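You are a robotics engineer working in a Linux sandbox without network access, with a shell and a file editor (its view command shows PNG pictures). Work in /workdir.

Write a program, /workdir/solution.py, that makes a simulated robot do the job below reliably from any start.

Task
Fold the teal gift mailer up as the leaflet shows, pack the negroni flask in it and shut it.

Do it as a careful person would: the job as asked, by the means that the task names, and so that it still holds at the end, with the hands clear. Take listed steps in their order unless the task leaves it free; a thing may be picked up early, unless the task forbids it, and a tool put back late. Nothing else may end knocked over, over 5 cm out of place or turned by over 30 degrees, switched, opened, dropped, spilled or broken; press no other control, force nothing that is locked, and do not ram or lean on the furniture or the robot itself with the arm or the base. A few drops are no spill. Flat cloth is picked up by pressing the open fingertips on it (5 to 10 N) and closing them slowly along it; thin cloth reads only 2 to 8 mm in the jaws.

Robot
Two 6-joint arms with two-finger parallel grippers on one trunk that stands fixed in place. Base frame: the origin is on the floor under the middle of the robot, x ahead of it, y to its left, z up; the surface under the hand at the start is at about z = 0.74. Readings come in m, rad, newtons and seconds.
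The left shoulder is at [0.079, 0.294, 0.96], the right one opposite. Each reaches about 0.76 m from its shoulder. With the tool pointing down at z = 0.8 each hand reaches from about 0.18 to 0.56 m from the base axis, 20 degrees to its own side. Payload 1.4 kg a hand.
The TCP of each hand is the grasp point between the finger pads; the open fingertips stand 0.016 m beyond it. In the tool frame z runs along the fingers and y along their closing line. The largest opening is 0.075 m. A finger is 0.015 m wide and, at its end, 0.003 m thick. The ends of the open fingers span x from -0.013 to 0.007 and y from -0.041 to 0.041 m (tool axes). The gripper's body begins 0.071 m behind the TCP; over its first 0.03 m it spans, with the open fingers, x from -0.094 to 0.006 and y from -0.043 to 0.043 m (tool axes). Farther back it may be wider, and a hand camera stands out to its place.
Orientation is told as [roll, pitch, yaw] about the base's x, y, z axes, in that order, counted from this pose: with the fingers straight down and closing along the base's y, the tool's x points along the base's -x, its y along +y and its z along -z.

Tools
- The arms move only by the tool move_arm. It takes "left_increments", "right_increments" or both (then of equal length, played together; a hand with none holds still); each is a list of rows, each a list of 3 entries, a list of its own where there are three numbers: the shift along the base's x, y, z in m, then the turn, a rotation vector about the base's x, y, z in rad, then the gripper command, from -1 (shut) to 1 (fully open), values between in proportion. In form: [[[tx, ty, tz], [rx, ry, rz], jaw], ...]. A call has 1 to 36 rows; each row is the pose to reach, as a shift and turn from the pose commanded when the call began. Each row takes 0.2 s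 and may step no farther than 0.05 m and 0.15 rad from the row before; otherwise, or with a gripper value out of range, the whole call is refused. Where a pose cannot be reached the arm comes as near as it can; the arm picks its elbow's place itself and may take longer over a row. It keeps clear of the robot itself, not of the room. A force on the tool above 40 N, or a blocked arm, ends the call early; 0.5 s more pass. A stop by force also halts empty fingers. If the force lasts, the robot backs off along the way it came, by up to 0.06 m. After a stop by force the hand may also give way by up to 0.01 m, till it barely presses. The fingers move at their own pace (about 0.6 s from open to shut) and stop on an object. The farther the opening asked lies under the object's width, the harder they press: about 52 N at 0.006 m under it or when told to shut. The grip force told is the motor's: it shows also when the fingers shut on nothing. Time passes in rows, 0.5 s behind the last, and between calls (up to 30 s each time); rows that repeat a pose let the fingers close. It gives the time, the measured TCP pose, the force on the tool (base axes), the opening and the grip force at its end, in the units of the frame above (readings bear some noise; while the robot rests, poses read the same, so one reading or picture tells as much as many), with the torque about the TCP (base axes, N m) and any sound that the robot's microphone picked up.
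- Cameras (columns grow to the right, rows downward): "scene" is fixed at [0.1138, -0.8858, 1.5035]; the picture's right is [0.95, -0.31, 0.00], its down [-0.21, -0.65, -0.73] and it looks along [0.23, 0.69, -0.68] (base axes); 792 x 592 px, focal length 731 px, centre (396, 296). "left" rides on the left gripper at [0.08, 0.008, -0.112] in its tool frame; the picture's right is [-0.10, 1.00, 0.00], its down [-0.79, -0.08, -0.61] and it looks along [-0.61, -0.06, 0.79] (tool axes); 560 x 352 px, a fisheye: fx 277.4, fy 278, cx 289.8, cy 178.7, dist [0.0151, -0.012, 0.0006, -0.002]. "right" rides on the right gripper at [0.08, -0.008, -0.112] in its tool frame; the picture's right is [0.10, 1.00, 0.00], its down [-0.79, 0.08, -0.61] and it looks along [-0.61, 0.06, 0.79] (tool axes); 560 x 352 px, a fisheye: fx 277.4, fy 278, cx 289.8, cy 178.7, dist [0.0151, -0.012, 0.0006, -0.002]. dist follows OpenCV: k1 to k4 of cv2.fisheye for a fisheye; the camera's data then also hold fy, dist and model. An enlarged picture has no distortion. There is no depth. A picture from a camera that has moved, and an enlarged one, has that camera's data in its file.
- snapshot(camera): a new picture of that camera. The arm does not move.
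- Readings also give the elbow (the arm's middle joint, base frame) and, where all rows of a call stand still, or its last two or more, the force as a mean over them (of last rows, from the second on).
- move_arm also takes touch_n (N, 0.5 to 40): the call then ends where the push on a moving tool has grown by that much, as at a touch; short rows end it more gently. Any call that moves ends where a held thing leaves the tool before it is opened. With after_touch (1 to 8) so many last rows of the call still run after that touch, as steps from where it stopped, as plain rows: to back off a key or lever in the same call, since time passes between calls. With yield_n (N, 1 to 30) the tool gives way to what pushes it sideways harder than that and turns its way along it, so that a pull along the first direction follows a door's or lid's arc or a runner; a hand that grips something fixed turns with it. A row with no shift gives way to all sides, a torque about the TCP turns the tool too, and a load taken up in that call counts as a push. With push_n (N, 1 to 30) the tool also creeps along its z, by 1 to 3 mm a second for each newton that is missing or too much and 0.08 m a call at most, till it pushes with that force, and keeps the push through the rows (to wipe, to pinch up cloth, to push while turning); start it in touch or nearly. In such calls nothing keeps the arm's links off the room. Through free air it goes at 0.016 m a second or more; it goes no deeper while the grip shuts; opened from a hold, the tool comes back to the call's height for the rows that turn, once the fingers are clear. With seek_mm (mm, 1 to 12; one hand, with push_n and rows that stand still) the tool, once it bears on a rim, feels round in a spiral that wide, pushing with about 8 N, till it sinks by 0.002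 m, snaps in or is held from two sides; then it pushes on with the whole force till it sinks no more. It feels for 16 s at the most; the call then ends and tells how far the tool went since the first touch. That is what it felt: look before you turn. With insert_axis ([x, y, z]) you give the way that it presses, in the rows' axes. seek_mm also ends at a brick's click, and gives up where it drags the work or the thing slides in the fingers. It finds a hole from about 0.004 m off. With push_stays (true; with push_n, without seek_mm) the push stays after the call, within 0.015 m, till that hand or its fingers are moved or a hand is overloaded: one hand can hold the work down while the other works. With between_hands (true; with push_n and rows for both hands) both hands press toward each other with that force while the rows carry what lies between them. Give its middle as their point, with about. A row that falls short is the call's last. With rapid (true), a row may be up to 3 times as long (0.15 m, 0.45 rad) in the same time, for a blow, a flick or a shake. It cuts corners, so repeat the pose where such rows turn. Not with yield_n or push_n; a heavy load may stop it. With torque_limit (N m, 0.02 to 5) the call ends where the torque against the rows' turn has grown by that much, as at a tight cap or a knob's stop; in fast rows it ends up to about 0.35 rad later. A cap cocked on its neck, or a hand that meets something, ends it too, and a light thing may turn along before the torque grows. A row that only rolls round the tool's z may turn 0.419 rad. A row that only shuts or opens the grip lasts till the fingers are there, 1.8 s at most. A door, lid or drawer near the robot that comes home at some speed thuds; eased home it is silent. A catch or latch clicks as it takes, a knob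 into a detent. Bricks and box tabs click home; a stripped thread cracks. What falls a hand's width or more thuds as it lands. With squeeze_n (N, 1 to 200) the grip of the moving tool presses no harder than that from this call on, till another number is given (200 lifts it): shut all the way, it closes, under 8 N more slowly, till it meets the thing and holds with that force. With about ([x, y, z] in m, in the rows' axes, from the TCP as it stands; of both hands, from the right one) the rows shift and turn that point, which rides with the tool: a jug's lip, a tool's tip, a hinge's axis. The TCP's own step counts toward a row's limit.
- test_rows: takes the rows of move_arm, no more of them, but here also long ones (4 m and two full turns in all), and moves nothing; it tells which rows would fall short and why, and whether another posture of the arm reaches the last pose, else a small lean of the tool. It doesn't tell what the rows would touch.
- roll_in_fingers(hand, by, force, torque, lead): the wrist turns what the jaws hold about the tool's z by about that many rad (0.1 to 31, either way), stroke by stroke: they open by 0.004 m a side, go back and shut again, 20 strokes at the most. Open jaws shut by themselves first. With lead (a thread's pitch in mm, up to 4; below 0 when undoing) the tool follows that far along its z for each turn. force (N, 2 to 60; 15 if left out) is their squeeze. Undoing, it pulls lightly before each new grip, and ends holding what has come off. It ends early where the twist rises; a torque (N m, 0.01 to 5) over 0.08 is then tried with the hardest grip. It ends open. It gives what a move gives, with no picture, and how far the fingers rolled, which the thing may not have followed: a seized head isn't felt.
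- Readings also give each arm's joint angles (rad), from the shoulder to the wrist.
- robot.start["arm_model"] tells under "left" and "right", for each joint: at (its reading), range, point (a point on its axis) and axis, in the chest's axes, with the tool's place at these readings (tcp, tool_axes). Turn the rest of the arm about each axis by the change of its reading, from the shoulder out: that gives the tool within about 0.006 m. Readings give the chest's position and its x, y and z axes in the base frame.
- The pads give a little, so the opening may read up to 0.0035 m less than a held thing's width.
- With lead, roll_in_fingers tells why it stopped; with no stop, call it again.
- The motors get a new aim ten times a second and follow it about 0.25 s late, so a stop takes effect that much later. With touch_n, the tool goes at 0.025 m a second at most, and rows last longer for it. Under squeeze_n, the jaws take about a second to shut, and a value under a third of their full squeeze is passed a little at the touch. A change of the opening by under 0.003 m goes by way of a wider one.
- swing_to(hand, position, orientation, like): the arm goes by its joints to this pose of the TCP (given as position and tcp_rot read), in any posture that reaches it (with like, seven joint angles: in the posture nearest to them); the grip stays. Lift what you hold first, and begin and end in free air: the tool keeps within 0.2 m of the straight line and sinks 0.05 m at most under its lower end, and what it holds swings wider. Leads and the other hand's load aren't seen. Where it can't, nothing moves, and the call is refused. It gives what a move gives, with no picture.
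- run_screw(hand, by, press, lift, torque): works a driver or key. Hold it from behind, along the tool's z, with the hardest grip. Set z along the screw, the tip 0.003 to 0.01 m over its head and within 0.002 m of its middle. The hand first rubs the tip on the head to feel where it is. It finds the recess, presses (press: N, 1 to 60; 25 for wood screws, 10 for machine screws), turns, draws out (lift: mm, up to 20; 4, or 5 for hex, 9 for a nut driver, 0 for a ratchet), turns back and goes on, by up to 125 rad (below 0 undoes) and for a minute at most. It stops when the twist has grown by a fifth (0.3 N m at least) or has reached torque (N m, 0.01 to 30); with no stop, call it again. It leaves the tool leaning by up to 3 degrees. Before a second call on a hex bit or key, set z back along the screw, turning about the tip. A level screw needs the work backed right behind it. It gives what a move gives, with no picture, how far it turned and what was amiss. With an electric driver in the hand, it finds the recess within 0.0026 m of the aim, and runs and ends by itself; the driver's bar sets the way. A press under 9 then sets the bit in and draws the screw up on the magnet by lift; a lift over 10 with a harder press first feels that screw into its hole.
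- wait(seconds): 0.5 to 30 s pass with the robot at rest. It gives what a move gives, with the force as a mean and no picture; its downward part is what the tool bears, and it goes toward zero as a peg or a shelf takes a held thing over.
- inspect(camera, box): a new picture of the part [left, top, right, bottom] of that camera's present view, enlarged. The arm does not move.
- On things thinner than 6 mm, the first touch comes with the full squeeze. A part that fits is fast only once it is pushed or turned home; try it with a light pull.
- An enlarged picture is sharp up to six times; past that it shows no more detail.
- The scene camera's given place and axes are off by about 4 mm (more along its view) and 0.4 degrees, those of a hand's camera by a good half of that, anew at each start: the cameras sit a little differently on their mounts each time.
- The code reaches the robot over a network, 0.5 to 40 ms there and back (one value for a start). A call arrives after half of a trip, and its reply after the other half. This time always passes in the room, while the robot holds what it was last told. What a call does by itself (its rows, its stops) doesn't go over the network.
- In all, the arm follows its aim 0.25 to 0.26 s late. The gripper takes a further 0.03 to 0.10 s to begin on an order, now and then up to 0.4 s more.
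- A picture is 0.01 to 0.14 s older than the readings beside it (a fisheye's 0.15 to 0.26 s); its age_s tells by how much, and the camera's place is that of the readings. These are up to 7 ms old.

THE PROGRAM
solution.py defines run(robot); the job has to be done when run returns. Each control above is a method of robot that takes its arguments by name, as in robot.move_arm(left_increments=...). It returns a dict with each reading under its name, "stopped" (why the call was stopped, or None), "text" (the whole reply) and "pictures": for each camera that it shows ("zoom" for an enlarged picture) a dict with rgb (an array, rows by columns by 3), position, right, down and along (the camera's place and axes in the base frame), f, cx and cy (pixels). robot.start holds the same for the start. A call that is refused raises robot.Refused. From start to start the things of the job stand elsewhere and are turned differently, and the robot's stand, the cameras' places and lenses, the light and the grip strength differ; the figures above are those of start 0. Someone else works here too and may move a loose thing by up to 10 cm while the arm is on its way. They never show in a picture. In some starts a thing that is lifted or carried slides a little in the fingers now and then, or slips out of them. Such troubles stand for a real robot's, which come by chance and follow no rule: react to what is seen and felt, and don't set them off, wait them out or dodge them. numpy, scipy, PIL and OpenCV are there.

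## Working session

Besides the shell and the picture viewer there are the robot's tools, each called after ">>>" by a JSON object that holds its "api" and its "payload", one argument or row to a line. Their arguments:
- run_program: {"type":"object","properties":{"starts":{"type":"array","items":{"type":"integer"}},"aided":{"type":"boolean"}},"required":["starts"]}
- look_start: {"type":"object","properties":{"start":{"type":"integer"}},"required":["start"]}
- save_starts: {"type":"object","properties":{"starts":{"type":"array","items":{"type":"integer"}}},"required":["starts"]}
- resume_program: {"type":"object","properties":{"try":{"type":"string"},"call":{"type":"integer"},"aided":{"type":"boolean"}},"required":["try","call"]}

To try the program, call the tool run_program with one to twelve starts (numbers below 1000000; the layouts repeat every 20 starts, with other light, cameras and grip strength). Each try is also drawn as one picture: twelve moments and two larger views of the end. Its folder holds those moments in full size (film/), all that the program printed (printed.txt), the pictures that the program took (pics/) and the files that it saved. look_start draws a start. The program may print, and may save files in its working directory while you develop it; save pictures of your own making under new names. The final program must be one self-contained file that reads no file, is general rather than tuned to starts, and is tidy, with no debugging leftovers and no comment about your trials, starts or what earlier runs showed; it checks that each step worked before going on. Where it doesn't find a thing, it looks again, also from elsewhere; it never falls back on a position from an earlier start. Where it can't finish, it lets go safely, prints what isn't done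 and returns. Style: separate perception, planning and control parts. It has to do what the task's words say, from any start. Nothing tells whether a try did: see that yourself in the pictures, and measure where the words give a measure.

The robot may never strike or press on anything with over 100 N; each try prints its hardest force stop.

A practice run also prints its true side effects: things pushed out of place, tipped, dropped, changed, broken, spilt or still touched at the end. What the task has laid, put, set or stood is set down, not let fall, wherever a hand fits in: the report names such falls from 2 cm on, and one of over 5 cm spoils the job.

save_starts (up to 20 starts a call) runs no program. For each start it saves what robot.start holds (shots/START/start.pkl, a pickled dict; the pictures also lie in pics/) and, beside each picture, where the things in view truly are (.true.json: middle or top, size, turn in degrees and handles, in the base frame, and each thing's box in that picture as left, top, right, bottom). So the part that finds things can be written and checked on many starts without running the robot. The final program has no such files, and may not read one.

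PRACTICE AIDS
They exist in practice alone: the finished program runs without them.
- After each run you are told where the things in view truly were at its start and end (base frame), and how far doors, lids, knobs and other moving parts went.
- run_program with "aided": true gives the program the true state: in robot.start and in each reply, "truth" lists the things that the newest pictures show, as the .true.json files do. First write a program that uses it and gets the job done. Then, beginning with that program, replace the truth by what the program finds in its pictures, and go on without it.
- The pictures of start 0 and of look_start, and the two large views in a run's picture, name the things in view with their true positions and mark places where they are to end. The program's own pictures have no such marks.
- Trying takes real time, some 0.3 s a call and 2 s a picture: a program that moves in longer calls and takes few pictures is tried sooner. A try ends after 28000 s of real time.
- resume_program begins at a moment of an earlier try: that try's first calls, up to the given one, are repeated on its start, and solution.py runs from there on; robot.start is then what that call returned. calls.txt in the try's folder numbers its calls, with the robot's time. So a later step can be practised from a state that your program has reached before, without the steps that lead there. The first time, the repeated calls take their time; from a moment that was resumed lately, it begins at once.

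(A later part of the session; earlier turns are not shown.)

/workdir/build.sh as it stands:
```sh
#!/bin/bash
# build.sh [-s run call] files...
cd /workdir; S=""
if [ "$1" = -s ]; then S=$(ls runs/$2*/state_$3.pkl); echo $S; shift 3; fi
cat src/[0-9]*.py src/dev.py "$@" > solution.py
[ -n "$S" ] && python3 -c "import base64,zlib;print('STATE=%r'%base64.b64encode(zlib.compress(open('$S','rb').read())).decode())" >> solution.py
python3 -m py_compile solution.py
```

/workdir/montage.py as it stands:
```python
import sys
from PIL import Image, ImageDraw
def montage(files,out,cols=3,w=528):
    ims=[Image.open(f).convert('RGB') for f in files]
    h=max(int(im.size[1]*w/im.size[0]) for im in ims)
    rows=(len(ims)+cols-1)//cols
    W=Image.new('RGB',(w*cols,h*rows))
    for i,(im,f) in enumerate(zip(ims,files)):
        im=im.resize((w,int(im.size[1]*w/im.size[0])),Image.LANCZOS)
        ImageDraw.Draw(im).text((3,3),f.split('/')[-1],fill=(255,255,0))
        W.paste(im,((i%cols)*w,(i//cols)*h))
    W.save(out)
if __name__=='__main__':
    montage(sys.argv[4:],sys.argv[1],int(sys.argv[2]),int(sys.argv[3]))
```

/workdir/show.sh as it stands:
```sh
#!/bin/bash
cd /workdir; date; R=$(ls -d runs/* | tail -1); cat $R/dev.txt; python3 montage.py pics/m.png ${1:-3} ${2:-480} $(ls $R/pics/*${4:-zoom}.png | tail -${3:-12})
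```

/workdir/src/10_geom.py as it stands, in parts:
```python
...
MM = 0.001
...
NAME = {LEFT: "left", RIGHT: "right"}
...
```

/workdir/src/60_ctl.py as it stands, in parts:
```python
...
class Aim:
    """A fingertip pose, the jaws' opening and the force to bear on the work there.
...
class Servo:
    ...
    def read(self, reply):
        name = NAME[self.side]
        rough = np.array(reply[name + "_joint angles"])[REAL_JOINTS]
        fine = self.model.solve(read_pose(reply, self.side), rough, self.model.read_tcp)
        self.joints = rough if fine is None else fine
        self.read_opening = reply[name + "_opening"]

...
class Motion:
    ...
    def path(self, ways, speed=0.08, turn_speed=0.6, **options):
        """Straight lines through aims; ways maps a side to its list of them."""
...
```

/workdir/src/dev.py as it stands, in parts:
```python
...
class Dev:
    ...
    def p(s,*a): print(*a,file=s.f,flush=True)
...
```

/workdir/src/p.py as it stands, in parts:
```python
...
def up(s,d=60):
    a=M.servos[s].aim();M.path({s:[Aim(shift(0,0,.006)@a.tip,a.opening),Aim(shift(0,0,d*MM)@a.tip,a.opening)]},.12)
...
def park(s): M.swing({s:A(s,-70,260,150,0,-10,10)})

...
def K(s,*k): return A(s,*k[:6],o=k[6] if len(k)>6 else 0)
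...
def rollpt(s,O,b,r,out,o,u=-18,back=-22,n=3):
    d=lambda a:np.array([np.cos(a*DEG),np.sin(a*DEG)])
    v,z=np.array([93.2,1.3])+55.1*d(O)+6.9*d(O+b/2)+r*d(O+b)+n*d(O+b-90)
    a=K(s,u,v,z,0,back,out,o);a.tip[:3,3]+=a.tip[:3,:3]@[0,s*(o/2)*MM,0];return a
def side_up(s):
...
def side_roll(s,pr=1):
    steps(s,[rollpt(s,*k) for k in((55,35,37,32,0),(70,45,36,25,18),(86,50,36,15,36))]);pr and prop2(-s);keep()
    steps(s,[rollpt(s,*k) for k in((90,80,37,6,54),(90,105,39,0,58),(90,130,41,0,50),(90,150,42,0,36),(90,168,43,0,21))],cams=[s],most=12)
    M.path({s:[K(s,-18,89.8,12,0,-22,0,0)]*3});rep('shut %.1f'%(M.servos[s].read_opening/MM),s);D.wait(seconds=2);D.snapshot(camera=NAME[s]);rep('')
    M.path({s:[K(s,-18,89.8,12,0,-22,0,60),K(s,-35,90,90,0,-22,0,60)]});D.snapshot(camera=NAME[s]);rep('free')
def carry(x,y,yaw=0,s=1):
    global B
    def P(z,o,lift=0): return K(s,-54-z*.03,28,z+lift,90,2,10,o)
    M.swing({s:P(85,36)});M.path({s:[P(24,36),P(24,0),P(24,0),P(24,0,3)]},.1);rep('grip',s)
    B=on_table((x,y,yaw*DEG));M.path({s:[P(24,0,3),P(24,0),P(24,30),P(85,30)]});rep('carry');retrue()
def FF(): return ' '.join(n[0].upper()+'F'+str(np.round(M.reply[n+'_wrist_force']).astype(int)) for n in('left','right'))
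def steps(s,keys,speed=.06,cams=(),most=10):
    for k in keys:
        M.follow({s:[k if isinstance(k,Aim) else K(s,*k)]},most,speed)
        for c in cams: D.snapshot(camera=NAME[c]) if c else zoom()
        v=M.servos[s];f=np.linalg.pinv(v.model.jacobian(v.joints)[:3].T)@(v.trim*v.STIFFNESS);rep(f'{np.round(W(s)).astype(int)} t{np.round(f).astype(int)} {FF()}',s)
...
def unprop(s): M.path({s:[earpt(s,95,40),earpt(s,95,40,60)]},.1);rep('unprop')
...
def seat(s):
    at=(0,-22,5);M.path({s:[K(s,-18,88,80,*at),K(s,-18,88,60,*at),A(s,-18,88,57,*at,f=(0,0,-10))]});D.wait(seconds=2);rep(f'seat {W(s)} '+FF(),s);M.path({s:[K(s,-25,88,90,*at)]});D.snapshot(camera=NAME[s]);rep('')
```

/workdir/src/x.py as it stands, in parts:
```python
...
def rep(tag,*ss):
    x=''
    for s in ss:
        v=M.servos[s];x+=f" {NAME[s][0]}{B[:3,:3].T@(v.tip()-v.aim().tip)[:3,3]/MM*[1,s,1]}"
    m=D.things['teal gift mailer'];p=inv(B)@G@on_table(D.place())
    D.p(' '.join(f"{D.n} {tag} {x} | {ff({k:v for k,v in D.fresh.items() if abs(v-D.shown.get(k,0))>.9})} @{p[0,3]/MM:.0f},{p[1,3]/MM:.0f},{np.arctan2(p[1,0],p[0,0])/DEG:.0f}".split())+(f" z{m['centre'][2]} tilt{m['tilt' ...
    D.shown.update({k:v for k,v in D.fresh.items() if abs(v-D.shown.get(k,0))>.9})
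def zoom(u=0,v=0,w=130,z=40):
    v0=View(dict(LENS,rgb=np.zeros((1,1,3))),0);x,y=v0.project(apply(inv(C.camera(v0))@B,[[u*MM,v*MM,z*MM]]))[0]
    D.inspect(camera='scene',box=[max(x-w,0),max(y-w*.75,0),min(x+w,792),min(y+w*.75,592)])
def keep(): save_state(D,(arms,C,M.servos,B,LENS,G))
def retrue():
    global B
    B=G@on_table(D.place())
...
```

View /workdir/pics/lay.png

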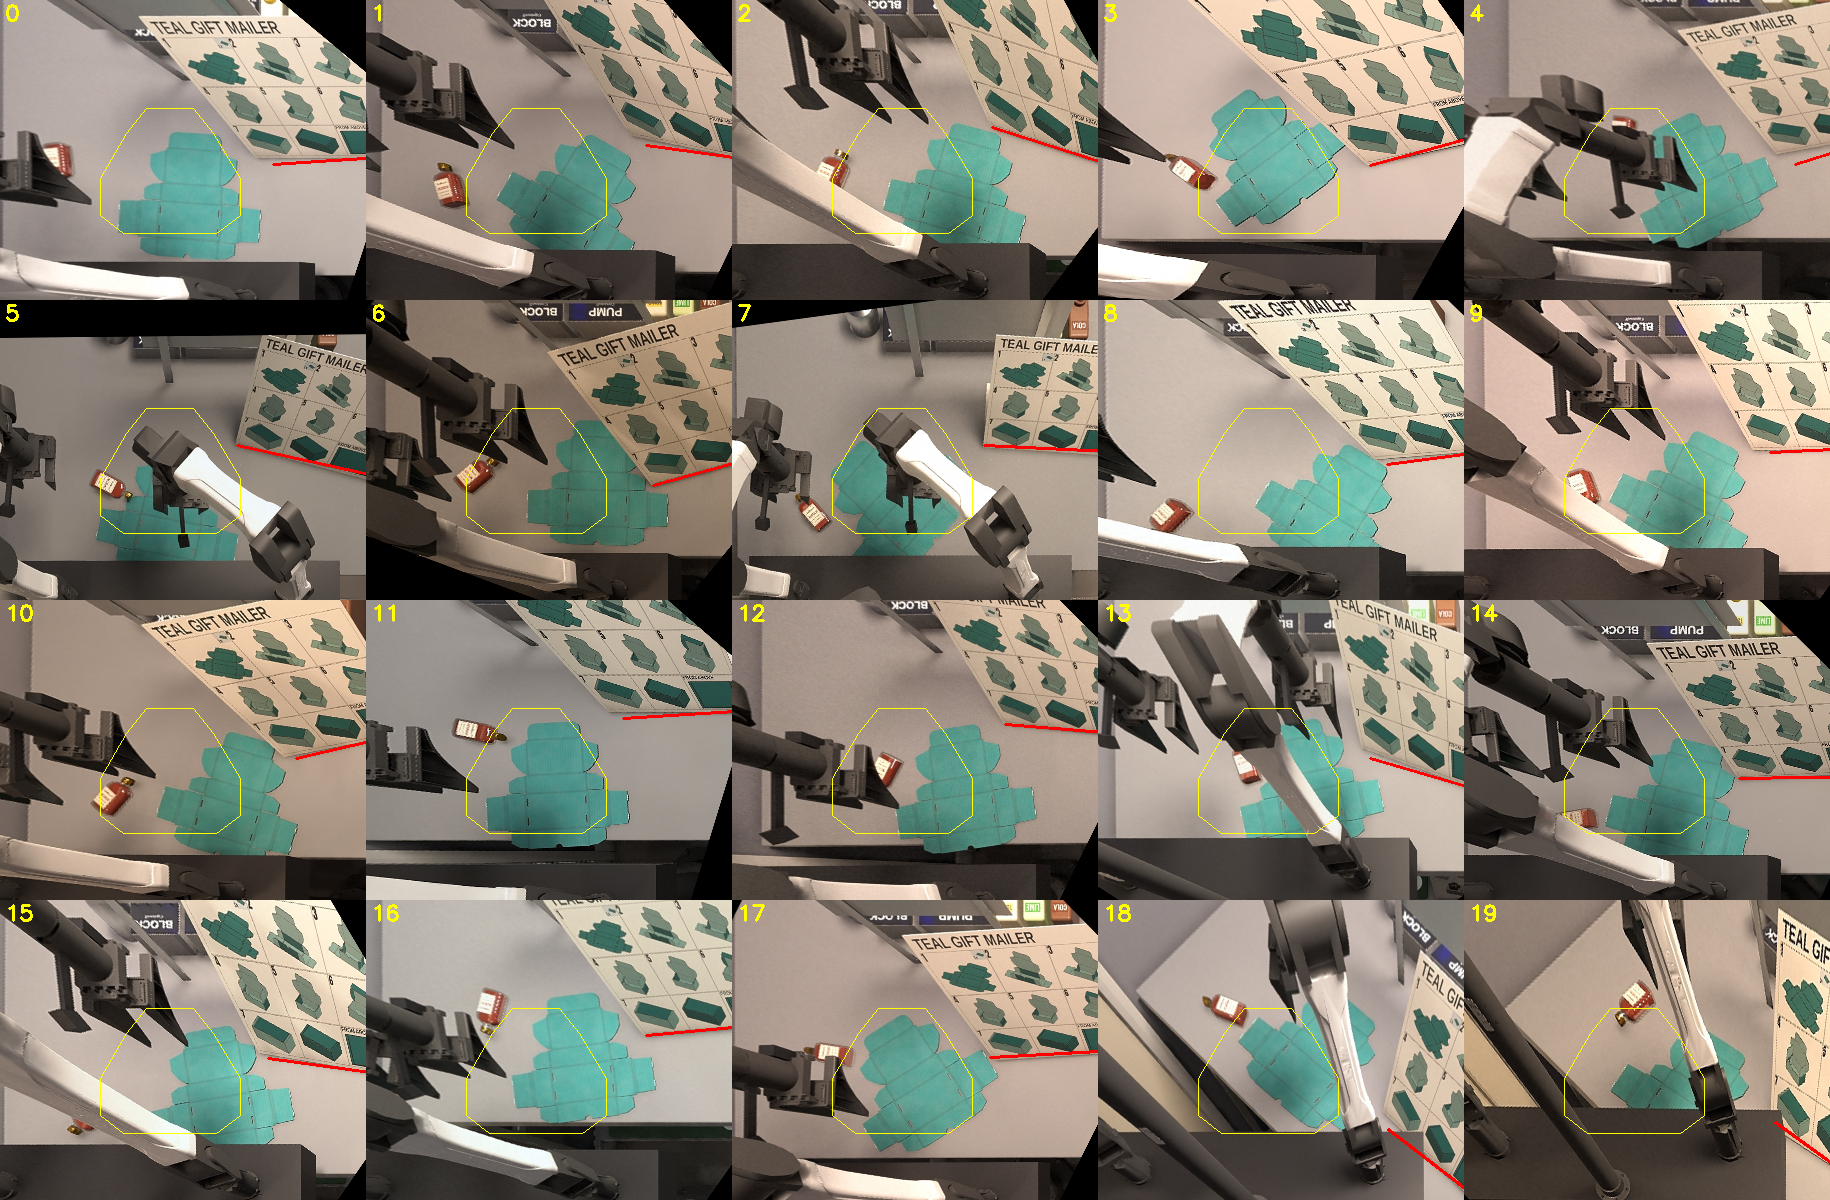

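>>> {"api": "resume_program", "payload": {
  "try": "056_start0",
  "call": 246,
  "aided": true
}}

```text
start 0: the program ran to its end; ended at 464 s after 52 calls; force stops 0; side effects: none; picture: runs/057_start0/film.png
truly, at the start (base frame, m): teal gift mailer middle [0.29, -0.026, 0.741], turned -94.0 degrees; negroni flask middle [0.45, 0.341, 0.753], turned 97.0 degrees; teal gift mailer inside top [0.294, -0.026, 0.743], turned -94.0 degrees; teal gift mailer left inner wall middle [0.303, 0.156, 0.741], turned to 0.0 degrees (shut 90.0, open 0.0); teal gift mailer left wall top middle [0.301, 0.126, 0.741], turned to 0.0 degrees (shut 90.0, open 0.0); teal gift mailer left outer wall middle [0.299, 0.095, 0.741], turned to -0.0 degrees (shut 90.0, open 0.0); teal gift mailer left back ear middle [0.378, 0.082, 0.741], turned to 0.0 degrees (shut 90.0, open 0.0); teal gift mailer right outer wall middle [0.282, -0.146, 0.741], turned to -0.0 degrees (shut 90.0, open 0.0); teal gift mailer right front ear middle [0.203, -0.133, 0.741], turned to -0.0 degrees (shut 90.0, open 0.0); teal gift mailer front wall middle [0.209, -0.02, 0.741], turned to 0.0 degrees (shut 90.0, open 0.0); teal gift mailer left front ear middle [0.218, 0.093, 0.741], turned to -0.0 degrees (shut 90.0, open 0.0); teal gift mailer right wall top middle [0.28, -0.177, 0.741], turned to 0.0 degrees (shut 90.0, open 0.0); teal gift mailer left lid wing middle [0.459, 0.065, 0.741], turned to 0.0 degrees (shut 90.0, open 0.0); teal gift mailer right back ear middle [0.363, -0.144, 0.741], turned to 0.0 degrees (shut 90.0, open 0.0); teal gift mailer back wall middle [0.372, -0.031, 0.741], turned to -0.0 degrees (shut 90.0, open 0.0); teal gift mailer right inner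 wall middle [0.278, -0.207, 0.741], turned to 0.0 degrees (shut 90.0, open 0.0)
truly, at the end (base frame, m): teal gift mailer middle [0.373, 0.105, 0.741], turned -95.0 degrees; negroni flask middle [0.451, 0.343, 0.753], turned 96.0 degrees; teal gift mailer inside top [0.377, 0.104, 0.743], turned -95.0 degrees; teal gift mailer right inner wall middle [0.364, 0.001, 0.804], turned to 70.1 degrees (shut 90.0, open 0.0); teal gift mailer right front ear middle [0.333, 0.016, 0.769], turned to 84.9 degrees (shut 90.0, open 0.0); teal gift mailer right wall top middle [0.362, -0.023, 0.788], turned to 29.9 degrees (shut 90.0, open 0.0); teal gift mailer left inner wall middle [0.383, 0.209, 0.802], turned to 50.7 degrees (shut 90.0, open 0.0); teal gift mailer right outer wall middle [0.363, -0.005, 0.763], turned to 51.7 degrees (shut 90.0, open 0.0); teal gift mailer left front ear middle [0.349, 0.2, 0.769], turned to 83.2 degrees (shut 90.0, open 0.0); teal gift mailer front wall middle [0.317, 0.11, 0.769], turned to 85.9 degrees (shut 90.0, open 0.0); teal gift mailer right back ear middle [0.402, 0.007, 0.772], turned to 79.0 degrees (shut 90.0, open 0.0); teal gift mailer lid middle [0.45, 0.098, 0.846], turned to -0.1 degrees (shut 90.0, open 0.0); teal gift mailer left wall top middle [0.385, 0.233, 0.786], turned to 52.3 degrees (shut 90.0, open 0.0); teal gift mailer left back ear middle [0.419, 0.196, 0.772], turned to 77.3 degrees (shut 90.0, open 0.0); teal gift mailer right lid wing middle [0.441, -0.004, 0.847], turned to 1.0 degrees (shut 90.0, open 0.0); teal gift mailer left outer wall middle [0.383, 0.216, 0.762], turned to 48.3 degrees (shut 90.0, open 0.0)
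truly, parts that move: teal gift mailer left inner wall turns from 90 (shut) to 0 (open) degrees: 0 at the start, -0.1 to 95.4 on the way, 50.7 at the end; teal gift mailer left wall top turns from 90 (shut) to 0 (open) degrees: 0 at the start, 0 to 98.3 on the way, 52.3 at the end; teal gift mailer left outer wall turns from 90 (shut) to 0 (open) degrees: -0 at the start, -0 to 90.4 on the way, 48.3 at the end; teal gift mailer left back ear turns from 90 (shut) to 0 (open) degrees: 0 at the start, 0 to 113.9 on the way, 77.3 at the end; teal gift mailer right outer wall turns from 90 (shut) to 0 (open) degrees: -0 at the start, -0 to 90.6 on the way, 51.7 at the end; teal gift mailer right front ear turns from 90 (shut) to 0 (open) degrees: -0 at the start, -15.1 to 145.5 on the way, 84.9 at the end; teal gift mailer front wall turns from 90 (shut) to 0 (open) degrees: 0 at the start, 0 to 92.6 on the way, 85.9 at the end; teal gift mailer left front ear turns from 90 (shut) to 0 (open) degrees: -0 at the start, -0 to 90 on the way, 83.2 at the end
```

```bash
cd /workdir && ./show.sh 3 480 3 '[tm]' | cut -c1-420
```

```text
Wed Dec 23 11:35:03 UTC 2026
247 start | Linner=51 Rfear=85 Lfear=83 Rwing=1.1 Rbear=79 Ltop=53 Louter=51 Lbear=77 front=86 Lwing=1.2 @-0,0,0
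249 seat [-19.4 76.5 57.5] LF[-4 -1 18] RF[ 1 0 -4] l[ -1.4 -11.5 0.5] | Linner=63 Lfear=86 Ltop=52 Louter=66 Lbear=114 back=80 @-0,0,0
251 | Linner=51 Ltop=52 Lfear=83 Louter=52 Lbear=77 @-0,1,1
 -0.702, -0.112]
right_wrist_force: [0.5, 0.5, -1.6]
right_torque: [0.02, 0.01, 0.04]
right_opening: 0.0403
right_finger_force: 0.0
right_joint angles: [0.855, 0.291, 0.0, 2.108, 0.176, 2.032, 0.778]
right_elbow: [0.123, -0.2271, 1.2131]
left joints allow a turn about the tool's z of: [2.618, -1.571]
chest position: [0.0, 0.0, 0.9599]
chest axes: [[1.0, 0.0, 0.0], [0.0, 1.0, 0.0], [0.0, 0.0, 1.0]] ['stopped', 'text', 'time', 'left_position', 'left_tcp_rot', 'left_wrist_force', 'left_torque', 'left_opening', 'left_finger_force', 'left_joint angles', 'left_elbow', 'right_position', 'right_tcp_rot', 'right_wrist_force', 'right_torque', 'right_opening', 'right_finger_force', 'right_joint angles', 'right_elbow', "left joints allow a turn about the tool
254 grip l[ 1.2 -1.8 -0.7] | front=90 Lfear=87 Louter=50 back=76 @0,-1,-1 z0.743 tilt2
255 carry | front=88 Lfear=85 @1,-2,-0
== checkpoint 255
259 seat r[-0.2 -3.2 3.1] | @1,1,0
260 pry r[-1.4 1.8 -2.6] | Rinner=11 Rtop=12 Router=8.3 back=75 @1,4,0
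261 (4, 52) LF[-2 1 10] RF[ 0 -5 -1] r[-1.5 7.2 -3.9] | Rinner=13 Rtop=14 Router=10 @1,4,0
262 (4, 64) LF[-3 1 9] RF[ 0 -5 -1] r[-1.9 12.9 -4.9] | Rinner=14 Rtop=18 @1,4,0
263 (4, 74) LF[-3 2 10] RF[ 1 -3 0] r[-2.6 10.3 -3.1] | Rinner=16 Rtop=36 Router=7.5 @1,4,0
265 up | Rinner=3.4 Rtop=17 Router=0.0 @2,4,0
266 behind | @2,4,0
267 [-16 193 7] t[1 1 0] LF[-2 1 10] RF[-2 -2 3] r[ 2.1 -0.5 0.4] | Rinner=5.0 Rtop=19 @2,4,0
268 [-15 187 31] t[0 1 0] LF[-2 2 12] RF[ 0 -1 -4] r[ 3.4 -0.5 2.9] | Rinner=7.0 Rtop=24 Router=7.6 @2,4,0
269 [-17 168 61] t[-1 1 -1] LF[-2 1 10] RF[ 2 -2 -3] r[ 0.8 -0.8 1.2] | Rinner=9.6 Rtop=30 Router=21 @2,4,0
270 [-20 134 86] t[-1 1 -1] LF[-3 3 10] RF[ 1 -1 -2] r[-1.6 1.7 -1.1] | Rinner=12 Rtop=34 Router=43 @2,4,0
271 [-19 95 96] t[ 0 1 -1] LF[-1 1 10] RF[-2 -3 2] r[-1. -2.3 1.6] | Rinner=10 Lfear=84 front=87 Rtop=32 Rfear=87 Router=71 back=74 Rbear=83 @2,4,0
272 [-18 69 92] t[ 0 0 -1] LF[-1 2 10] RF[-2 -4 1] r[-0.1 -1.3 1.6] | Rfear=89 Router=89 Rbear=89 @2,4,0
274 raised | Rinner=4.4 Rtop=18 Router=47 Rfear=85 Rbear=79 @2,4,0
== checkpoint 274
275 [-16 127 92] t[1 1 0] LF[-2 1 11] RF[-2 -3 0] r[ 1.6 -2.8 2.5] | Router=60 @2,4,0
276 [-17 109 90] t[0 0 0] LF[-3 1 10] RF[-3 -3 0] r[ 0.3 1.3 -0.3] | Rinner=5.5 Rtop=22 Rfear=87 Router=75 back=73 Rbear=84 @2,4,0
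277 [-16 84 87] t[ 0 0 -1] LF[-3 2 9] RF[-3 -4 2] r[ 0.6 -4.2 1.9] | Rinner=10 Rtop=31 Rfear=90 Router=90 Rbear=92 @2,4,0
== checkpoint 277
279 [-17 76 70] t[ 0 -1 -1] LF[-2 1 9] RF[-2 -2 3] r[ 0.7 -3.4 1.4] | Rtop=59 Rinner=18 Rbear=98 @2,4,0
281 [-18 77 54] t[ 0 -1 -1] LF[-1 0 10] RF[-1 -4 4] r[ 0.3 -1.2 1.1] | Rinner=48 @2,4,0
283 [-17 74 36] t[ 0 -2 -1] LF[-1 1 10] RF[0 1 5] r[ 1.4 -4.3 0.7] | Rinner=82 Rtop=51 Rbear=92 @2,4,0
285 [-16 74 25] t[-1 -3 -1] LF[-1 1 10] RF[0 1 8] r[ 1.9 -6.8 2.1] | Rinner=100 Router=89 Rtop=44 Rbear=90 @2,4,0
287 [-15 80 22] t[-1 -4 0] LF[0 0 7] RF[-4 -1 20] r[ 2.6 -5.3 6.2] | Rinner=114 Rtop=42 @2,4,0
288 shut 8.7 r[ 3. -4.4 7.2] | Rinner=125 Router=91 Rtop=53 back=75 @2,4,0
290 | Rinner=124 Rtop=55 back=76 @2,4,0
292 free | Rinner=70 Rfear=85 Rtop=30 Router=52 Rbear=79 @2,-2,0
295 seat [-22.9 71.3 58.8] LF[ 0 0 -2] RF[-3 3 16] r[ -4.9 -16.7 1.8] | Rinner=82 Rfear=87 Rtop=32 Router=73 Rbear=131 front=86 Lbear=79 @2,-2,0
297 | Rinner=70 Rfear=85 Rtop=30 Router=52 Rbear=79 Lbear=77 Louter=48 @2,-2,0
== checkpoint 298
```

```bash
cd /workdir && python3 - <<'E'
s=open('src/p.py').read()
i=s.index("    steps(s,[rollpt(s,*k) for k in((90,80");j=s.index("def carry")
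s=s[:i]+'''    roll2(s)
def roll2(s):
    steps(s,[rollpt(s,*k) for k in((90,80,37,6,54),(90,105,39,0,58),(90,130,40,0,50),(90,148,40,0,38))],most=12)
    P=lambda z,o:K(s,-18,min(89.8,95.5-o/2),z,0,-22,0,o);ro=lambda:'%.1f '%(M.servos[s].read_opening/MM)+FF()
    M.path({s:[P(23,28),P(24,16),P(24,0),P(24,0)]},.02);rep('shut '+ro(),s)
    M.path({s:[P(24,0)]*5},squeeze_n=6);rep('light '+ro(),s)
    M.path({s:[P(15,0)]},.02);rep('wipe '+ro(),s)
    M.path({s:[K(s,-18,89.8,15,0,-22,0,60),K(s,-35,90,90,0,-22,0,60)]},squeeze_n=200);D.snapshot(camera=NAME[s]);rep('free')
'''+s[j:]
open('src/p.py','w').write(s)
E
cat > src/e6.py <<'E'
def experiment():
    rep('start');roll2(1);assert D.folds['outer',1]>85;unprop(-1);retrue();park(-1);seat(1);keep();carry(.365,.11,-5);keep();side_up(-1);keep();side_roll(-1,0);up(1,85);seat(-1);zoom();keep()
E
./build.sh -s 056 229 src/x.py src/p.py src/e6.py
```

```text
runs/056_start0/state_229.pkl
```

>>> {"api": "resume_program", "payload": {
  "try": "056_start0",
  "call": 229,
  "aided": true
}}

```text
start 0: the program ran to its end; ended at 389 s after 11 calls; force stops 0; side effects: gift right back ear is still touched; picture: runs/058_start0/film.png
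truly, at the start (base frame, m): teal gift mailer middle [0.29, -0.026, 0.741], turned -94.0 degrees; negroni flask middle [0.45, 0.341, 0.753], turned 97.0 degrees; teal gift mailer inside top [0.294, -0.026, 0.743], turned -94.0 degrees; teal gift mailer left inner wall middle [0.303, 0.156, 0.741], turned to 0.0 degrees (shut 90.0, open 0.0); teal gift mailer left wall top middle [0.301, 0.126, 0.741], turned to 0.0 degrees (shut 90.0, open 0.0); teal gift mailer left outer wall middle [0.299, 0.095, 0.741], turned to -0.0 degrees (shut 90.0, open 0.0); teal gift mailer left back ear middle [0.378, 0.082, 0.741], turned to 0.0 degrees (shut 90.0, open 0.0); teal gift mailer right outer wall middle [0.282, -0.146, 0.741], turned to -0.0 degrees (shut 90.0, open 0.0); teal gift mailer right front ear middle [0.203, -0.133, 0.741], turned to -0.0 degrees (shut 90.0, open 0.0); teal gift mailer front wall middle [0.209, -0.02, 0.741], turned to 0.0 degrees (shut 90.0, open 0.0); teal gift mailer left front ear middle [0.218, 0.093, 0.741], turned to -0.0 degrees (shut 90.0, open 0.0); teal gift mailer right wall top middle [0.28, -0.177, 0.741], turned to 0.0 degrees (shut 90.0, open 0.0); teal gift mailer left lid wing middle [0.459, 0.065, 0.741], turned to 0.0 degrees (shut 90.0, open 0.0); teal gift mailer right back ear middle [0.363, -0.144, 0.741], turned to 0.0 degrees (shut 90.0, open 0.0); teal gift mailer back wall middle [0.372, -0.031, 0.741], turned to -0.0 degrees (shut 90.0, open 0.0); teal gift mailer right inner wall middle [0.278, -0.207, 0.741], turned to 0.0 degrees (shut 90.0, open 0.0)
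truly, at the end (base frame, m): teal gift mailer middle [0.381, 0.048, 0.741], turned -93.0 degrees; negroni flask middle [0.451, 0.343, 0.753], turned 96.0 degrees; teal gift mailer inside top [0.385, 0.048, 0.743], turned -93.0 degrees; teal gift mailer right back ear middle [0.408, -0.044, 0.768], turned to 88.6 degrees (shut 90.0, open 0.0); teal gift mailer right front ear middle [0.345, -0.042, 0.769], turned to 84.7 degrees (shut 90.0, open 0.0); teal gift mailer right outer wall middle [0.376, -0.073, 0.742], turned to 0.7 degrees (shut 90.0, open 0.0); teal gift mailer left inner wall middle [0.386, 0.151, 0.802], turned to 53.2 degrees (shut 90.0, open 0.0); teal gift mailer right wall top middle [0.374, -0.103, 0.742], turned to 0.5 degrees (shut 90.0, open 0.0); teal gift mailer left front ear middle [0.353, 0.142, 0.769], turned to 83.3 degrees (shut 90.0, open 0.0); teal gift mailer right lid wing middle [0.431, -0.056, 0.85], turned to 1.1 degrees (shut 90.0, open 0.0); teal gift mailer left wall top middle [0.387, 0.176, 0.787], turned to 51.4 degrees (shut 90.0, open 0.0); teal gift mailer left outer wall middle [0.386, 0.159, 0.763], turned to 50.4 degrees (shut 90.0, open 0.0); teal gift mailer left lid wing middle [0.44, 0.148, 0.85], turned to 1.2 degrees (shut 90.0, open 0.0); teal gift mailer right inner wall middle [0.373, -0.134, 0.743], turned to 0.6 degrees (shut 90.0, open 0.0); teal gift mailer back wall middle [0.435, 0.046, 0.769], turned to 89.6 degrees (shut 90.0, open 0.0); teal gift mailer left back ear middle [0.416, 0.138, 0.768], turned to 86.0 degrees (shut 90.0, open 0.0)
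truly, parts that move: teal gift mailer left inner wall turns from 90 (shut) to 0 (open) degrees: 0 at the start, -0.1 to 97.1 on the way, 53.2 at the end; teal gift mailer left wall top turns from 90 (shut) to 0 (open) degrees: 0 at the start, 0 to 97.1 on the way, 51.4 at the end; teal gift mailer left outer wall turns from 90 (shut) to 0 (open) degrees: -0 at the start, -0 to 90.4 on the way, 50.4 at the end; teal gift mailer left back ear turns from 90 (shut) to 0 (open) degrees: 0 at the start, 0 to 90 on the way, 86 at the end; teal gift mailer right outer wall turns from 90 (shut) to 0 (open) degrees: -0 at the start, -0 to 0.7 on the way, 0.7 at the end; teal gift mailer right front ear turns from 90 (shut) to 0 (open) degrees: -0 at the start, -15.1 to 145.5 on the way, 84.7 at the end; teal gift mailer front wall turns from 90 (shut) to 0 (open) degrees: 0 at the start, 0 to 92.6 on the way, 86.2 at the end; teal gift mailer left front ear turns from 90 (shut) to 0 (open) degrees: -0 at the start, -0 to 90 on the way, 83.3 at the end
```

```bash
cd /workdir && ./show.sh 3 480 3 '[tm]' | cut -c1-220
```

```text
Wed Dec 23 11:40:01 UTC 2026
230 start | Rbear=90 Linner=6.4 Rfear=85 Ltop=46 Lfear=89 Louter=84 Lwing=1.2 Rwing=1.1 Lbear=89 back=89 @1,-1,-0
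231 [-17 76 70] t[-1 0 0] LF[-2 1 1] RF[0 2 2] l[ 0.4 -3.4 1.2] | Linner=10 Ltop=63 Lfear=90 Louter=90 Lbear=90 @1,-1,1
232 [-18 77 54] t[-1 1 -1] LF[-2 2 2] RF[2 1 2] l[ 0.4 -1. 0.2] | Ltop=88 Louter=88 front=85 @1,-1,1
233 [-18 81 35] t[-1 1 -1] LF[ 0 -1 4] RF[2 2 2] l[ 0.5 2.1 -1.2] | Ltop=97 Linner=31 @1,-1,-0
234 [-18 79 25] t[-1 1 0] LF[ 0 -1 3] RF[1 2 3] l[-0.1 -2.6 -0.8] | Linner=42 front=86 @2,0,-0
235 shut 13.4 LF[0 1 4] RF[0 1 3] l[-0.2 -4.6 1.5] | Linner=97 Louter=90 Ltop=73 @3,-2,-0
236 light 14.0 LF[-4 1 7] RF[0 1 2] l[ 0. -3.3 0.9] | Linner=96 Louter=89 Ltop=75 @3,-2,-1
237 wipe 15.1 LF[-4 -1 14] RF[0 1 4] l[ 2.2 -2.1 2. ] | @3,-2,-1
239 free | Rbear=89 Linner=53 Lfear=83 Ltop=51 Louter=50 Lbear=86 @4,-1,-2
FAILED [('experiment', "rep('start');roll2(1);assert D.folds['outer',1]>85")] 
```

```bash
cd /workdir && python3 - <<'E'
s=open('src/p.py').read()
i=s.index("    M.path({s:[P(23,28),P(24,16)");j=s.index("def carry")
s=s[:i]+'''    steps(s,[P(20,32),P(8,38)],most=6)
    for k in range(3):
        M.path({s:[P(8,26),P(8,14),P(8,0),P(8,0)][k and 1:]},.03);rep('shut '+ro(),s)
        if M.servos[s].read_opening<.0105: break
    M.path({s:[P(8,0)]*5},squeeze_n=6);rep('light '+ro(),s)
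    M.path({s:[K(s,-18,89.8,9,0,-22,0,60),K(s,-35,90,90,0,-22,0,60)]},squeeze_n=200);D.snapshot(camera=NAME[s]);rep('free')
'''+s[j:]
open('src/p.py','w').write(s)
E
./build.sh -s 056 229 src/x.py src/p.py src/e6.py
```

```text
runs/056_start0/state_229.pkl
```

>>> {"api": "resume_program", "payload": {
  "try": "056_start0",
  "call": 229,
  "aided": true
}}

```text
start 0: the program ran to its end; ended at 462 s after 58 calls; force stops 0; side effects: none; picture: runs/059_start0/film.png
truly, at the start (base frame, m): teal gift mailer middle [0.29, -0.026, 0.741], turned -94.0 degrees; negroni flask middle [0.45, 0.341, 0.753], turned 97.0 degrees; teal gift mailer inside top [0.294, -0.026, 0.743], turned -94.0 degrees; teal gift mailer left inner wall middle [0.303, 0.156, 0.741], turned to 0.0 degrees (shut 90.0, open 0.0); teal gift mailer left wall top middle [0.301, 0.126, 0.741], turned to 0.0 degrees (shut 90.0, open 0.0); teal gift mailer left outer wall middle [0.299, 0.095, 0.741], turned to -0.0 degrees (shut 90.0, open 0.0); teal gift mailer left back ear middle [0.378, 0.082, 0.741], turned to 0.0 degrees (shut 90.0, open 0.0); teal gift mailer right outer wall middle [0.282, -0.146, 0.741], turned to -0.0 degrees (shut 90.0, open 0.0); teal gift mailer right front ear middle [0.203, -0.133, 0.741], turned to -0.0 degrees (shut 90.0, open 0.0); teal gift mailer front wall middle [0.209, -0.02, 0.741], turned to 0.0 degrees (shut 90.0, open 0.0); teal gift mailer left front ear middle [0.218, 0.093, 0.741], turned to -0.0 degrees (shut 90.0, open 0.0); teal gift mailer right wall top middle [0.28, -0.177, 0.741], turned to 0.0 degrees (shut 90.0, open 0.0); teal gift mailer left lid wing middle [0.459, 0.065, 0.741], turned to 0.0 degrees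 (shut 90.0, open 0.0); teal gift mailer right back ear middle [0.363, -0.144, 0.741], turned to 0.0 degrees (shut 90.0, open 0.0); teal gift mailer back wall middle [0.372, -0.031, 0.741], turned to -0.0 degrees (shut 90.0, open 0.0); teal gift mailer right inner wall middle [0.278, -0.207, 0.741], turned to 0.0 degrees (shut 90.0, open 0.0)
truly, at the end (base frame, m): teal gift mailer middle [0.371, 0.107, 0.741], turned -94.0 degrees; negroni flask middle [0.451, 0.343, 0.753], turned 96.0 degrees; teal gift mailer inside top [0.375, 0.107, 0.743], turned -94.0 degrees; teal gift mailer right inner wall middle [0.363, 0.007, 0.8], turned to 61.4 degrees (shut 90.0, open 0.0); teal gift mailer left wall top middle [0.378, 0.197, 0.798], turned to 69.9 degrees (shut 90.0, open 0.0); teal gift mailer right wall top middle [0.361, -0.02, 0.788], turned to 48.4 degrees (shut 90.0, open 0.0); teal gift mailer right front ear middle [0.333, 0.019, 0.768], turned to 86.5 degrees (shut 90.0, open 0.0); teal gift mailer left inner wall middle [0.377, 0.192, 0.772], turned to 105.8 degrees (shut 90.0, open 0.0); teal gift mailer right outer wall middle [0.362, -0.003, 0.763], turned to 51.2 degrees (shut 90.0, open 0.0); teal gift mailer lid middle [0.431, 0.103, 0.849], turned to -0.0 degrees (shut 90.0, open 0.0); teal gift mailer right lid wing middle [0.423, 0.001, 0.85], turned to 1.0 degrees (shut 90.0, open 0.0); teal gift mailer left front ear middle [0.347, 0.199, 0.768], turned to 89.5 degrees (shut 90.0, open 0.0); teal gift mailer left outer wall middle [0.378, 0.2, 0.769], turned to 89.6 degrees (shut 90.0, open 0.0); teal gift mailer front wall middle [0.317, 0.111, 0.769], turned to 90.1 degrees (shut 90.0, open 0.0); teal gift mailer right back ear middle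 [0.396, 0.012, 0.769], turned to 83.6 degrees (shut 90.0, open 0.0); teal gift mailer left lid wing middle [0.439, 0.204, 0.85], turned to 1.1 degrees (shut 90.0, open 0.0)
truly, parts that move: teal gift mailer left inner wall turns from 90 (shut) to 0 (open) degrees: 0 at the start, 0 to 110.1 on the way, 105.8 at the end; teal gift mailer left wall top turns from 90 (shut) to 0 (open) degrees: 0 at the start, 0 to 97.8 on the way, 69.9 at the end; teal gift mailer left outer wall turns from 90 (shut) to 0 (open) degrees: -0 at the start, -0 to 90.4 on the way, 89.6 at the end; teal gift mailer left back ear turns from 90 (shut) to 0 (open) degrees: 0 at the start, 0 to 89.9 on the way, 89.4 at the end; teal gift mailer right outer wall turns from 90 (shut) to 0 (open) degrees: -0 at the start, -0 to 90.4 on the way, 51.2 at the end; teal gift mailer right front ear turns from 90 (shut) to 0 (open) degrees: -0 at the start, -0 to 89.9 on the way, 86.5 at the end; teal gift mailer front wall turns from 90 (shut) to 0 (open) degrees: 0 at the start, 0 to 91.5 on the way, 90.1 at the end; teal gift mailer left front ear turns from 90 (shut) to 0 (open) degrees: -0 at the start, -0 to 89.9 on the way, 89.5 at the end
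```

```bash
cd /workdir && ./show.sh 3 480 3 '[tm]' | cut -c1-220
```

```text
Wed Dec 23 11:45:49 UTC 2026
230 start | Rbear=90 Linner=6.4 Rfear=85 Ltop=46 Lfear=89 Louter=84 Lwing=1.2 Rwing=1.1 Lbear=89 back=89 @1,-1,-0
231 [-17 77 70] t[-1 0 0] LF[-2 2 1] RF[0 2 2] l[ 0.1 -3.2 1.3] | Linner=10 Ltop=62 Lfear=90 Louter=90 Lbear=90 @1,-1,1
232 [-18 77 54] t[-1 1 -1] LF[-2 2 2] RF[1 1 3] l[ 0.2 -1.1 0.2] | Ltop=88 Louter=88 front=85 @1,-1,1
233 [-18 81 35] t[-1 1 -1] LF[-1 0 4] RF[1 1 3] l[ 0.5 1.9 -1.3] | Ltop=97 Linner=31 @1,-1,-0
234 [-18 80 25] t[-1 1 0] LF[ 0 -1 3] RF[0 2 3] l[ 0.2 -2.2 -0.6] | Linner=41 front=86 @2,0,-1
235 [-18 80 19] t[-1 1 1] LF[-1 0 3] RF[0 1 3] l[ 0.3 0.9 -0.8] | Linner=51 Ltop=98 @2,0,-1
236 [-20 78 7] t[-2 1 2] LF[ 0 -1 3] RF[2 2 2] l[-1.6 1.9 -0.9] | Linner=54 @3,0,-1
237 shut 8.4 LF[ 2 -3 0] RF[0 0 4] l[ 0.4 -1.1 -0.5] | Louter=90 Linner=110 Ltop=70 @3,-2,-1
238 light 9.0 LF[ 1 -2 0] RF[-1 0 2] l[ 0.5 -0.7 -0.2] | @3,-2,-1
240 free | Linner=107 @3,-2,-1
241 unprop | Rbear=79 @3,-2,-1
244 seat [-21.9 89.9 56.8] LF[-4 3 27] RF[ 2 0 -1] l[-3.9 1.9 -0.2] | back=82 @1,0,-0
246 | @1,0,-0
== checkpoint 246
248 grip l[ 1. -0.4 0.1] | front=92 @-1,-0,-1 z0.744 tilt0
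249 carry | @-1,0,1
== checkpoint 249
253 seat r[ 0.1 -1.8 3.3] | @-0,0,0
254 pry r[-1.2 4.3 -2.8] | Rinner=13 Rtop=14 Router=6.1 @1,1,0
255 (4, 52) LF[-2 1 13] RF[ 2 -4 -1] r[-1.4 8.6 -3.3] | Rinner=15 Rtop=19 Router=7.1 @1,1,0
256 (4, 64) LF[-2 1 11] RF[ 1 -3 -1] r[-2.1 10.8 -4.7] | Rinner=12 Rtop=28 Router=9.7 @1,1,0
257 (4, 74) LF[-2 1 12] RF[ 1 -2 -2] r[-3.3 6.1 -2.4] | Rinner=14 Rtop=47 Router=5.9 @1,1,0
259 up | Rinner=0.6 Rtop=23 Router=-0.0 @1,1,0
260 behind | @1,1,0
261 [-15 192 9] t[1 1 1] LF[-2 1 12] RF[-1 -2 2] r[ 2.9 -1.2 2.6] | Rinner=2.0 Rtop=26 @1,1,0
262 [-14 187 31] t[0 1 0] LF[-3 1 11] RF[ 1 -2 -3] r[ 3.6 -0.6 3. ] | Rinner=3.3 Rtop=30 Router=7.5 @1,1,0
263 [-17 169 60] t[ 0 1 -1] LF[-3 1 12] RF[ 1 -2 -3] r[1. 0.7 0.3] | Rinner=5.9 Rtop=38 Router=19 @1,1,0
264 [-20 133 87] t[-1 1 -1] LF[-2 1 11] RF[ 0 -1 -3] r[-1.6 0.4 0.1] | Rinner=9.2 front=90 Rtop=45 Router=42 Rfear=86 @1,1,0
265 [-19 95 95] t[ 0 1 -2] LF[-2 0 11] RF[-2 -3 3] r[-1.3 -2.1 1.3] | Rinner=8.0 Rtop=42 Rfear=88 Router=69 Rbear=85 @1,1,0
266 [-19 67 92] t[ 0 1 -2] LF[-3 0 12] RF[-2 -2 2] r[-1. -3.4 1.4] | Rfear=89 Router=87 Rbear=89 @1,1,0
268 raised | Rinner=1.4 Rtop=24 Router=46 Rfear=86 Rbear=79 @1,1,0
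== checkpoint 268
269 [-16 127 93] t[ 1 1 -1] LF[-2 1 12] RF[-2 -2 1] r[ 2.1 -2.6 2.5] | Router=60 Rfear=87 Rbear=83 @1,1,0
270 [-16 108 90] t[ 0 0 -1] LF[-2 1 12] RF[-2 -3 0] r[ 1.2 0.7 -0.4] | Rinner=2.6 Rtop=29 Router=76 Rfear=88 Rbear=86 @1,1,0
271 [-16 82 88] t[0 0 0] LF[-2 0 10] RF[-1 -2 2] r[ 0.8 -5.7 2.7] | Rinner=6.0 Rtop=38 Rfear=90 Router=90 Rbear=90 @1,1,0
== checkpoint 271
272 [-17 76 69] t[ 0 -1 0] LF[-2 2 11] RF[-2 -2 2] r[ 0.5 -3.6 1.1] | Rtop=67 Rinner=11 @1,1,0
273 [-17 77 55] t[ 0 -2 0] LF[-3 1 12] RF[ 0 -3 3] r[ 0.5 -1.6 1.3] | Rtop=78 Rinner=26 @1,1,0
274 [-18 80 35] t[ 0 -2 -1] LF[-2 1 12] RF[0 2 3] r[-0.1 0.2 -0.9] | Rtop=85 Rinner=48 @1,1,0
275 [-18 82 25] t[ 0 -2 0] LF[-2 1 11] RF[-1 1 4] r[ 0.3 0.1 -1.2] | Rinner=62 Rtop=88 back=84 @1,1,0
276 [-18 79 21] t[-1 -2 1] LF[-2 0 11] RF[-1 -2 3] r[ 0.5 -0.4 1. ] | Rinner=64 @1,1,0
277 [-17 78 9] t[-1 -2 0] LF[-3 1 12] RF[-2 -2 1] r[0.5 1.7 1. ] | Rinner=66 Router=90 Rtop=89 @1,1,0
278 shut 8.4 LF[-2 1 9] RF[ 3 3 -1] r[ 1.9 -3. 1.5] | Rinner=113 Rtop=67 @2,1,0
279 light 9.0 LF[-3 1 10] RF[-2 -3 -1] r[ 1.4 -2.9 1.1] | @2,1,0
281 free | Rinner=61 Rfear=87 Rtop=45 Router=51 Rbear=82 @2,-1,0
284 seat [-22.3 75.4 58.2] LF[ 1 -1 -2] RF[-3 1 17] r[ -4.3 -12.6 1.2] | Rinner=68 Rfear=88 Rtop=51 Router=64 Rbear=117 Linner=106 @2,-1,0
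286 | Rinner=61 Rtop=48 Rfear=86 Router=51 Rbear=84 @2,-2,0
== checkpoint 287
```

```bash
cd /workdir && python3 - <<'E'
s=open('src/p.py').read()
i=s.index("    steps(s,[P(20,32),P(8,38)]");j=s.index("def carry")
s=s[:i]+'''    steps(s,[P(20,32),P(10,38)],most=6);keep()
    for k in range(3):
        M.path({s:[P(10,26),P(10,14),P(10,0),P(10,0)][k and 1:]},.03);rep('shut '+ro(),s)
        if M.servos[s].read_opening<.0105: break
    M.path({s:[P(10,0)]*5},squeeze_n=8);rep('light '+ro(),s)
    for z,f in((8,8),(6,14),(4,16)): M.path({s:[Aim(P(z,0).tip,0,(0,0,-f))]},.02);rep('wipe '+ro(),s)
    M.path({s:[Aim(P(4,0).tip,0,(0,0,-10))]*5},squeeze_n=4);rep('lighter '+ro(),s)
    M.path({s:[K(s,-18,89.8,6,0,-22,0,16),K(s,-18,89.8,9,0,-22,0,60),K(s,-35,90,90,0,-22,0,60)]},squeeze_n=200);D.snapshot(camera=NAME[s]);rep('free')
'''+s[j:]
open('src/p.py','w').write(s)
E
./build.sh -s 056 229 src/x.py src/p.py src/e6.py
```

```text
runs/056_start0/state_229.pkl
```

>>> {"api": "resume_program", "payload": {
  "try": "056_start0",
  "call": 229,
  "aided": true
}}

```text
start 0: the program ran to its end; ended at 472 s after 66 calls; force stops 0; side effects: none; picture: runs/060_start0/film.png
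truly, at the start (base frame, m): teal gift mailer middle [0.29, -0.026, 0.741], turned -94.0 degrees; negroni flask middle [0.45, 0.341, 0.753], turned 97.0 degrees; teal gift mailer inside top [0.294, -0.026, 0.743], turned -94.0 degrees; teal gift mailer left inner wall middle [0.303, 0.156, 0.741], turned to 0.0 degrees (shut 90.0, open 0.0); teal gift mailer left wall top middle [0.301, 0.126, 0.741], turned to 0.0 degrees (shut 90.0, open 0.0); teal gift mailer left outer wall middle [0.299, 0.095, 0.741], turned to -0.0 degrees (shut 90.0, open 0.0); teal gift mailer left back ear middle [0.378, 0.082, 0.741], turned to 0.0 degrees (shut 90.0, open 0.0); teal gift mailer right outer wall middle [0.282, -0.146, 0.741], turned to -0.0 degrees (shut 90.0, open 0.0); teal gift mailer right front ear middle [0.203, -0.133, 0.741], turned to -0.0 degrees (shut 90.0, open 0.0); teal gift mailer front wall middle [0.209, -0.02, 0.741], turned to 0.0 degrees (shut 90.0, open 0.0); teal gift mailer left front ear middle [0.218, 0.093, 0.741], turned to -0.0 degrees (shut 90.0, open 0.0); teal gift mailer right wall top middle [0.28, -0.177, 0.741], turned to 0.0 degrees (shut 90.0, open 0.0); teal gift mailer left lid wing middle [0.459, 0.065, 0.741], turned to 0.0 degrees (shut 90.0, open 0.0); teal gift mailer right back ear middle [0.363, -0.144, 0.741], turned to 0.0 degrees (shut 90.0, open 0.0); teal gift mailer back wall middle [0.372, -0.031, 0.741], turned to -0.0 degrees (shut 90.0, open 0.0); teal gift mailer right inner wall middle [0.278, -0.207, 0.741], turned to 0.0 degrees (shut 90.0, open 0.0)
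truly, at the end (base frame, m): teal gift mailer middle [0.371, 0.111, 0.741], turned -94.0 degrees; negroni flask middle [0.451, 0.343, 0.753], turned 96.0 degrees; teal gift mailer inside top [0.374, 0.111, 0.743], turned -94.0 degrees; teal gift mailer right wall top middle [0.364, 0.021, 0.797], turned to 82.9 degrees (shut 90.0, open 0.0); teal gift mailer left wall top middle [0.377, 0.201, 0.797], turned to 88.3 degrees (shut 90.0, open 0.0); teal gift mailer right front ear middle [0.334, 0.023, 0.767], turned to 89.5 degrees (shut 90.0, open 0.0); teal gift mailer right inner wall middle [0.364, 0.025, 0.77], turned to 96.3 degrees (shut 90.0, open 0.0); teal gift mailer right outer wall middle [0.364, 0.018, 0.769], turned to 89.5 degrees (shut 90.0, open 0.0); teal gift mailer lid middle [0.43, 0.107, 0.849], turned to -0.1 degrees (shut 90.0, open 0.0); teal gift mailer right lid wing middle [0.422, 0.005, 0.85], turned to 1.0 degrees (shut 90.0, open 0.0); teal gift mailer left inner wall middle [0.377, 0.197, 0.77], turned to 90.9 degrees (shut 90.0, open 0.0); teal gift mailer front wall middle [0.317, 0.115, 0.769], turned to 90.9 degrees (shut 90.0, open 0.0); teal gift mailer left front ear middle [0.347, 0.203, 0.767], turned to 89.5 degrees (shut 90.0, open 0.0); teal gift mailer right back ear middle [0.396, 0.019, 0.769], turned to 89.4 degrees (shut 90.0, open 0.0); teal gift mailer left outer wall middle [0.377, 0.204, 0.769], turned to 89.5 degrees (shut 90.0, open 0.0); teal gift mailer left lid wing middle [0.436, 0.209, 0.85], turned to 1.1 degrees (shut 90.0, open 0.0)
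truly, parts that move: teal gift mailer left inner wall turns from 90 (shut) to 0 (open) degrees: 0 at the start, 0 to 109.5 on the way, 90.9 at the end; teal gift mailer left wall top turns from 90 (shut) to 0 (open) degrees: 0 at the start, 0 to 98.2 on the way, 88.3 at the end; teal gift mailer left outer wall turns from 90 (shut) to 0 (open) degrees: -0 at the start, -0 to 90.5 on the way, 89.5 at the end; teal gift mailer left back ear turns from 90 (shut) to 0 (open) degrees: 0 at the start, 0 to 90 on the way, 89.4 at the end; teal gift mailer right outer wall turns from 90 (shut) to 0 (open) degrees: -0 at the start, -0 to 90.5 on the way, 89.5 at the end; teal gift mailer right front ear turns from 90 (shut) to 0 (open) degrees: -0 at the start, -0 to 90 on the way, 89.5 at the end; teal gift mailer front wall turns from 90 (shut) to 0 (open) degrees: 0 at the start, 0 to 91.4 on the way, 90.9 at the end; teal gift mailer left front ear turns from 90 (shut) to 0 (open) degrees: -0 at the start, -0 to 90 on the way, 89.5 at the end
```

```bash
cd /workdir && ./show.sh 3 480 3 '[tm]' | cut -c1-220 | grep -v " t\[\| (4"
```

```text
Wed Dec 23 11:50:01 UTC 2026
230 start | Rbear=90 Linner=6.4 Rfear=85 Ltop=46 Lfear=89 Louter=84 Lwing=1.2 Rwing=1.1 Lbear=89 back=89 @1,-1,-0
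== checkpoint 236
237 shut 8.4 LF[ 3 -3 0] RF[0 1 4] l[ 0.9 -1.1 -0. ] | Louter=90 Linner=110 Ltop=71 @3,-2,-1
238 light 9.0 LF[ 1 -2 0] RF[0 1 3] l[ 0.6 -0.6 -0. ] | @3,-2,-1
  !! 239 move_arm ['heard: click, click']
239 wipe 9.2 LF[-2 -1 13] RF[1 1 2] l[-0.6 0.2 -1.1] | Linner=100 Ltop=80 @3,-2,-1
240 wipe 9.5 LF[-4 1 17] RF[0 0 3] l[-0.5 0.1 -2.2] | @3,-2,-1
241 wipe 9.5 LF[-3 0 20] RF[0 1 2] l[-0.7 0.1 -2.1] | @3,-2,-1
242 lighter 9.2 LF[-2 -1 3] RF[0 0 3] l[-0. -0.8 -1.2] | @3,-2,-1
244 free | Linner=98 @3,-1,-1
245 unprop | Rbear=79 @3,-1,-1
248 seat [-20.6 89.3 56.2] LF[-5 3 21] RF[ 0 1 -2] l[-2.6 1.4 -0.8] | Ltop=90 Linner=91 @0,0,-0
250 | Ltop=88 @0,0,-0
== checkpoint 250
252 grip l[0.7 0.3 0.4] | front=91 @-1,-0,-1 z0.744 tilt1
253 carry | @-1,1,1
== checkpoint 253
257 seat r[-0.1 -2.6 3.4] | @-0,1,0
258 pry r[-1.4 3.8 -3.2] | Rinner=12 Rtop=13 Router=7.0 @-0,2,0
263 up | Rinner=0.3 Rtop=20 Router=-0.0 @-0,2,0
264 behind | @-0,2,0
272 raised | Rinner=1.4 Rtop=21 Router=48 Rfear=87 Rbear=84 @1,2,0
== checkpoint 272
== checkpoint 275
== checkpoint 281
282 shut 8.4 LF[-2 1 9] RF[2 2 0] r[ 1.4 -3.7 0.8] | Router=90 Rinner=113 Rtop=67 @1,2,0
283 light 9.0 LF[-3 1 9] RF[3 4 0] r[ 1.8 -2.7 0.4] | @1,2,0
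284 wipe 9.0 LF[-2 1 10] RF[ 0 -1 12] r[ 0.1 -2.9 0.2] | Rinner=111 Rtop=69 @1,2,0
  !! 285 move_arm ['heard: click, click']
285 wipe 9.2 LF[-1 0 9] RF[-1 -1 20] r[ 0.2 -1.7 -1.6] | Rinner=100 Rtop=80 @1,2,0
286 wipe 9.2 LF[-2 1 9] RF[-2 0 24] r[-1.3 -0.3 -1. ] | @1,2,0
287 lighter 9.2 LF[-3 2 12] RF[-2 -2 13] r[ 0.7 -2.1 1.4] | @1,2,0
289 free | Rinner=99 @2,1,0
292 seat [-22.2 90.6 58.9] LF[ 1 0 -2] RF[-4 -2 27] r[-4.2 2.6 1.9] | Rtop=83 Rinner=97 @2,1,0
294 | Rinner=96 @2,1,0
== checkpoint 295
```

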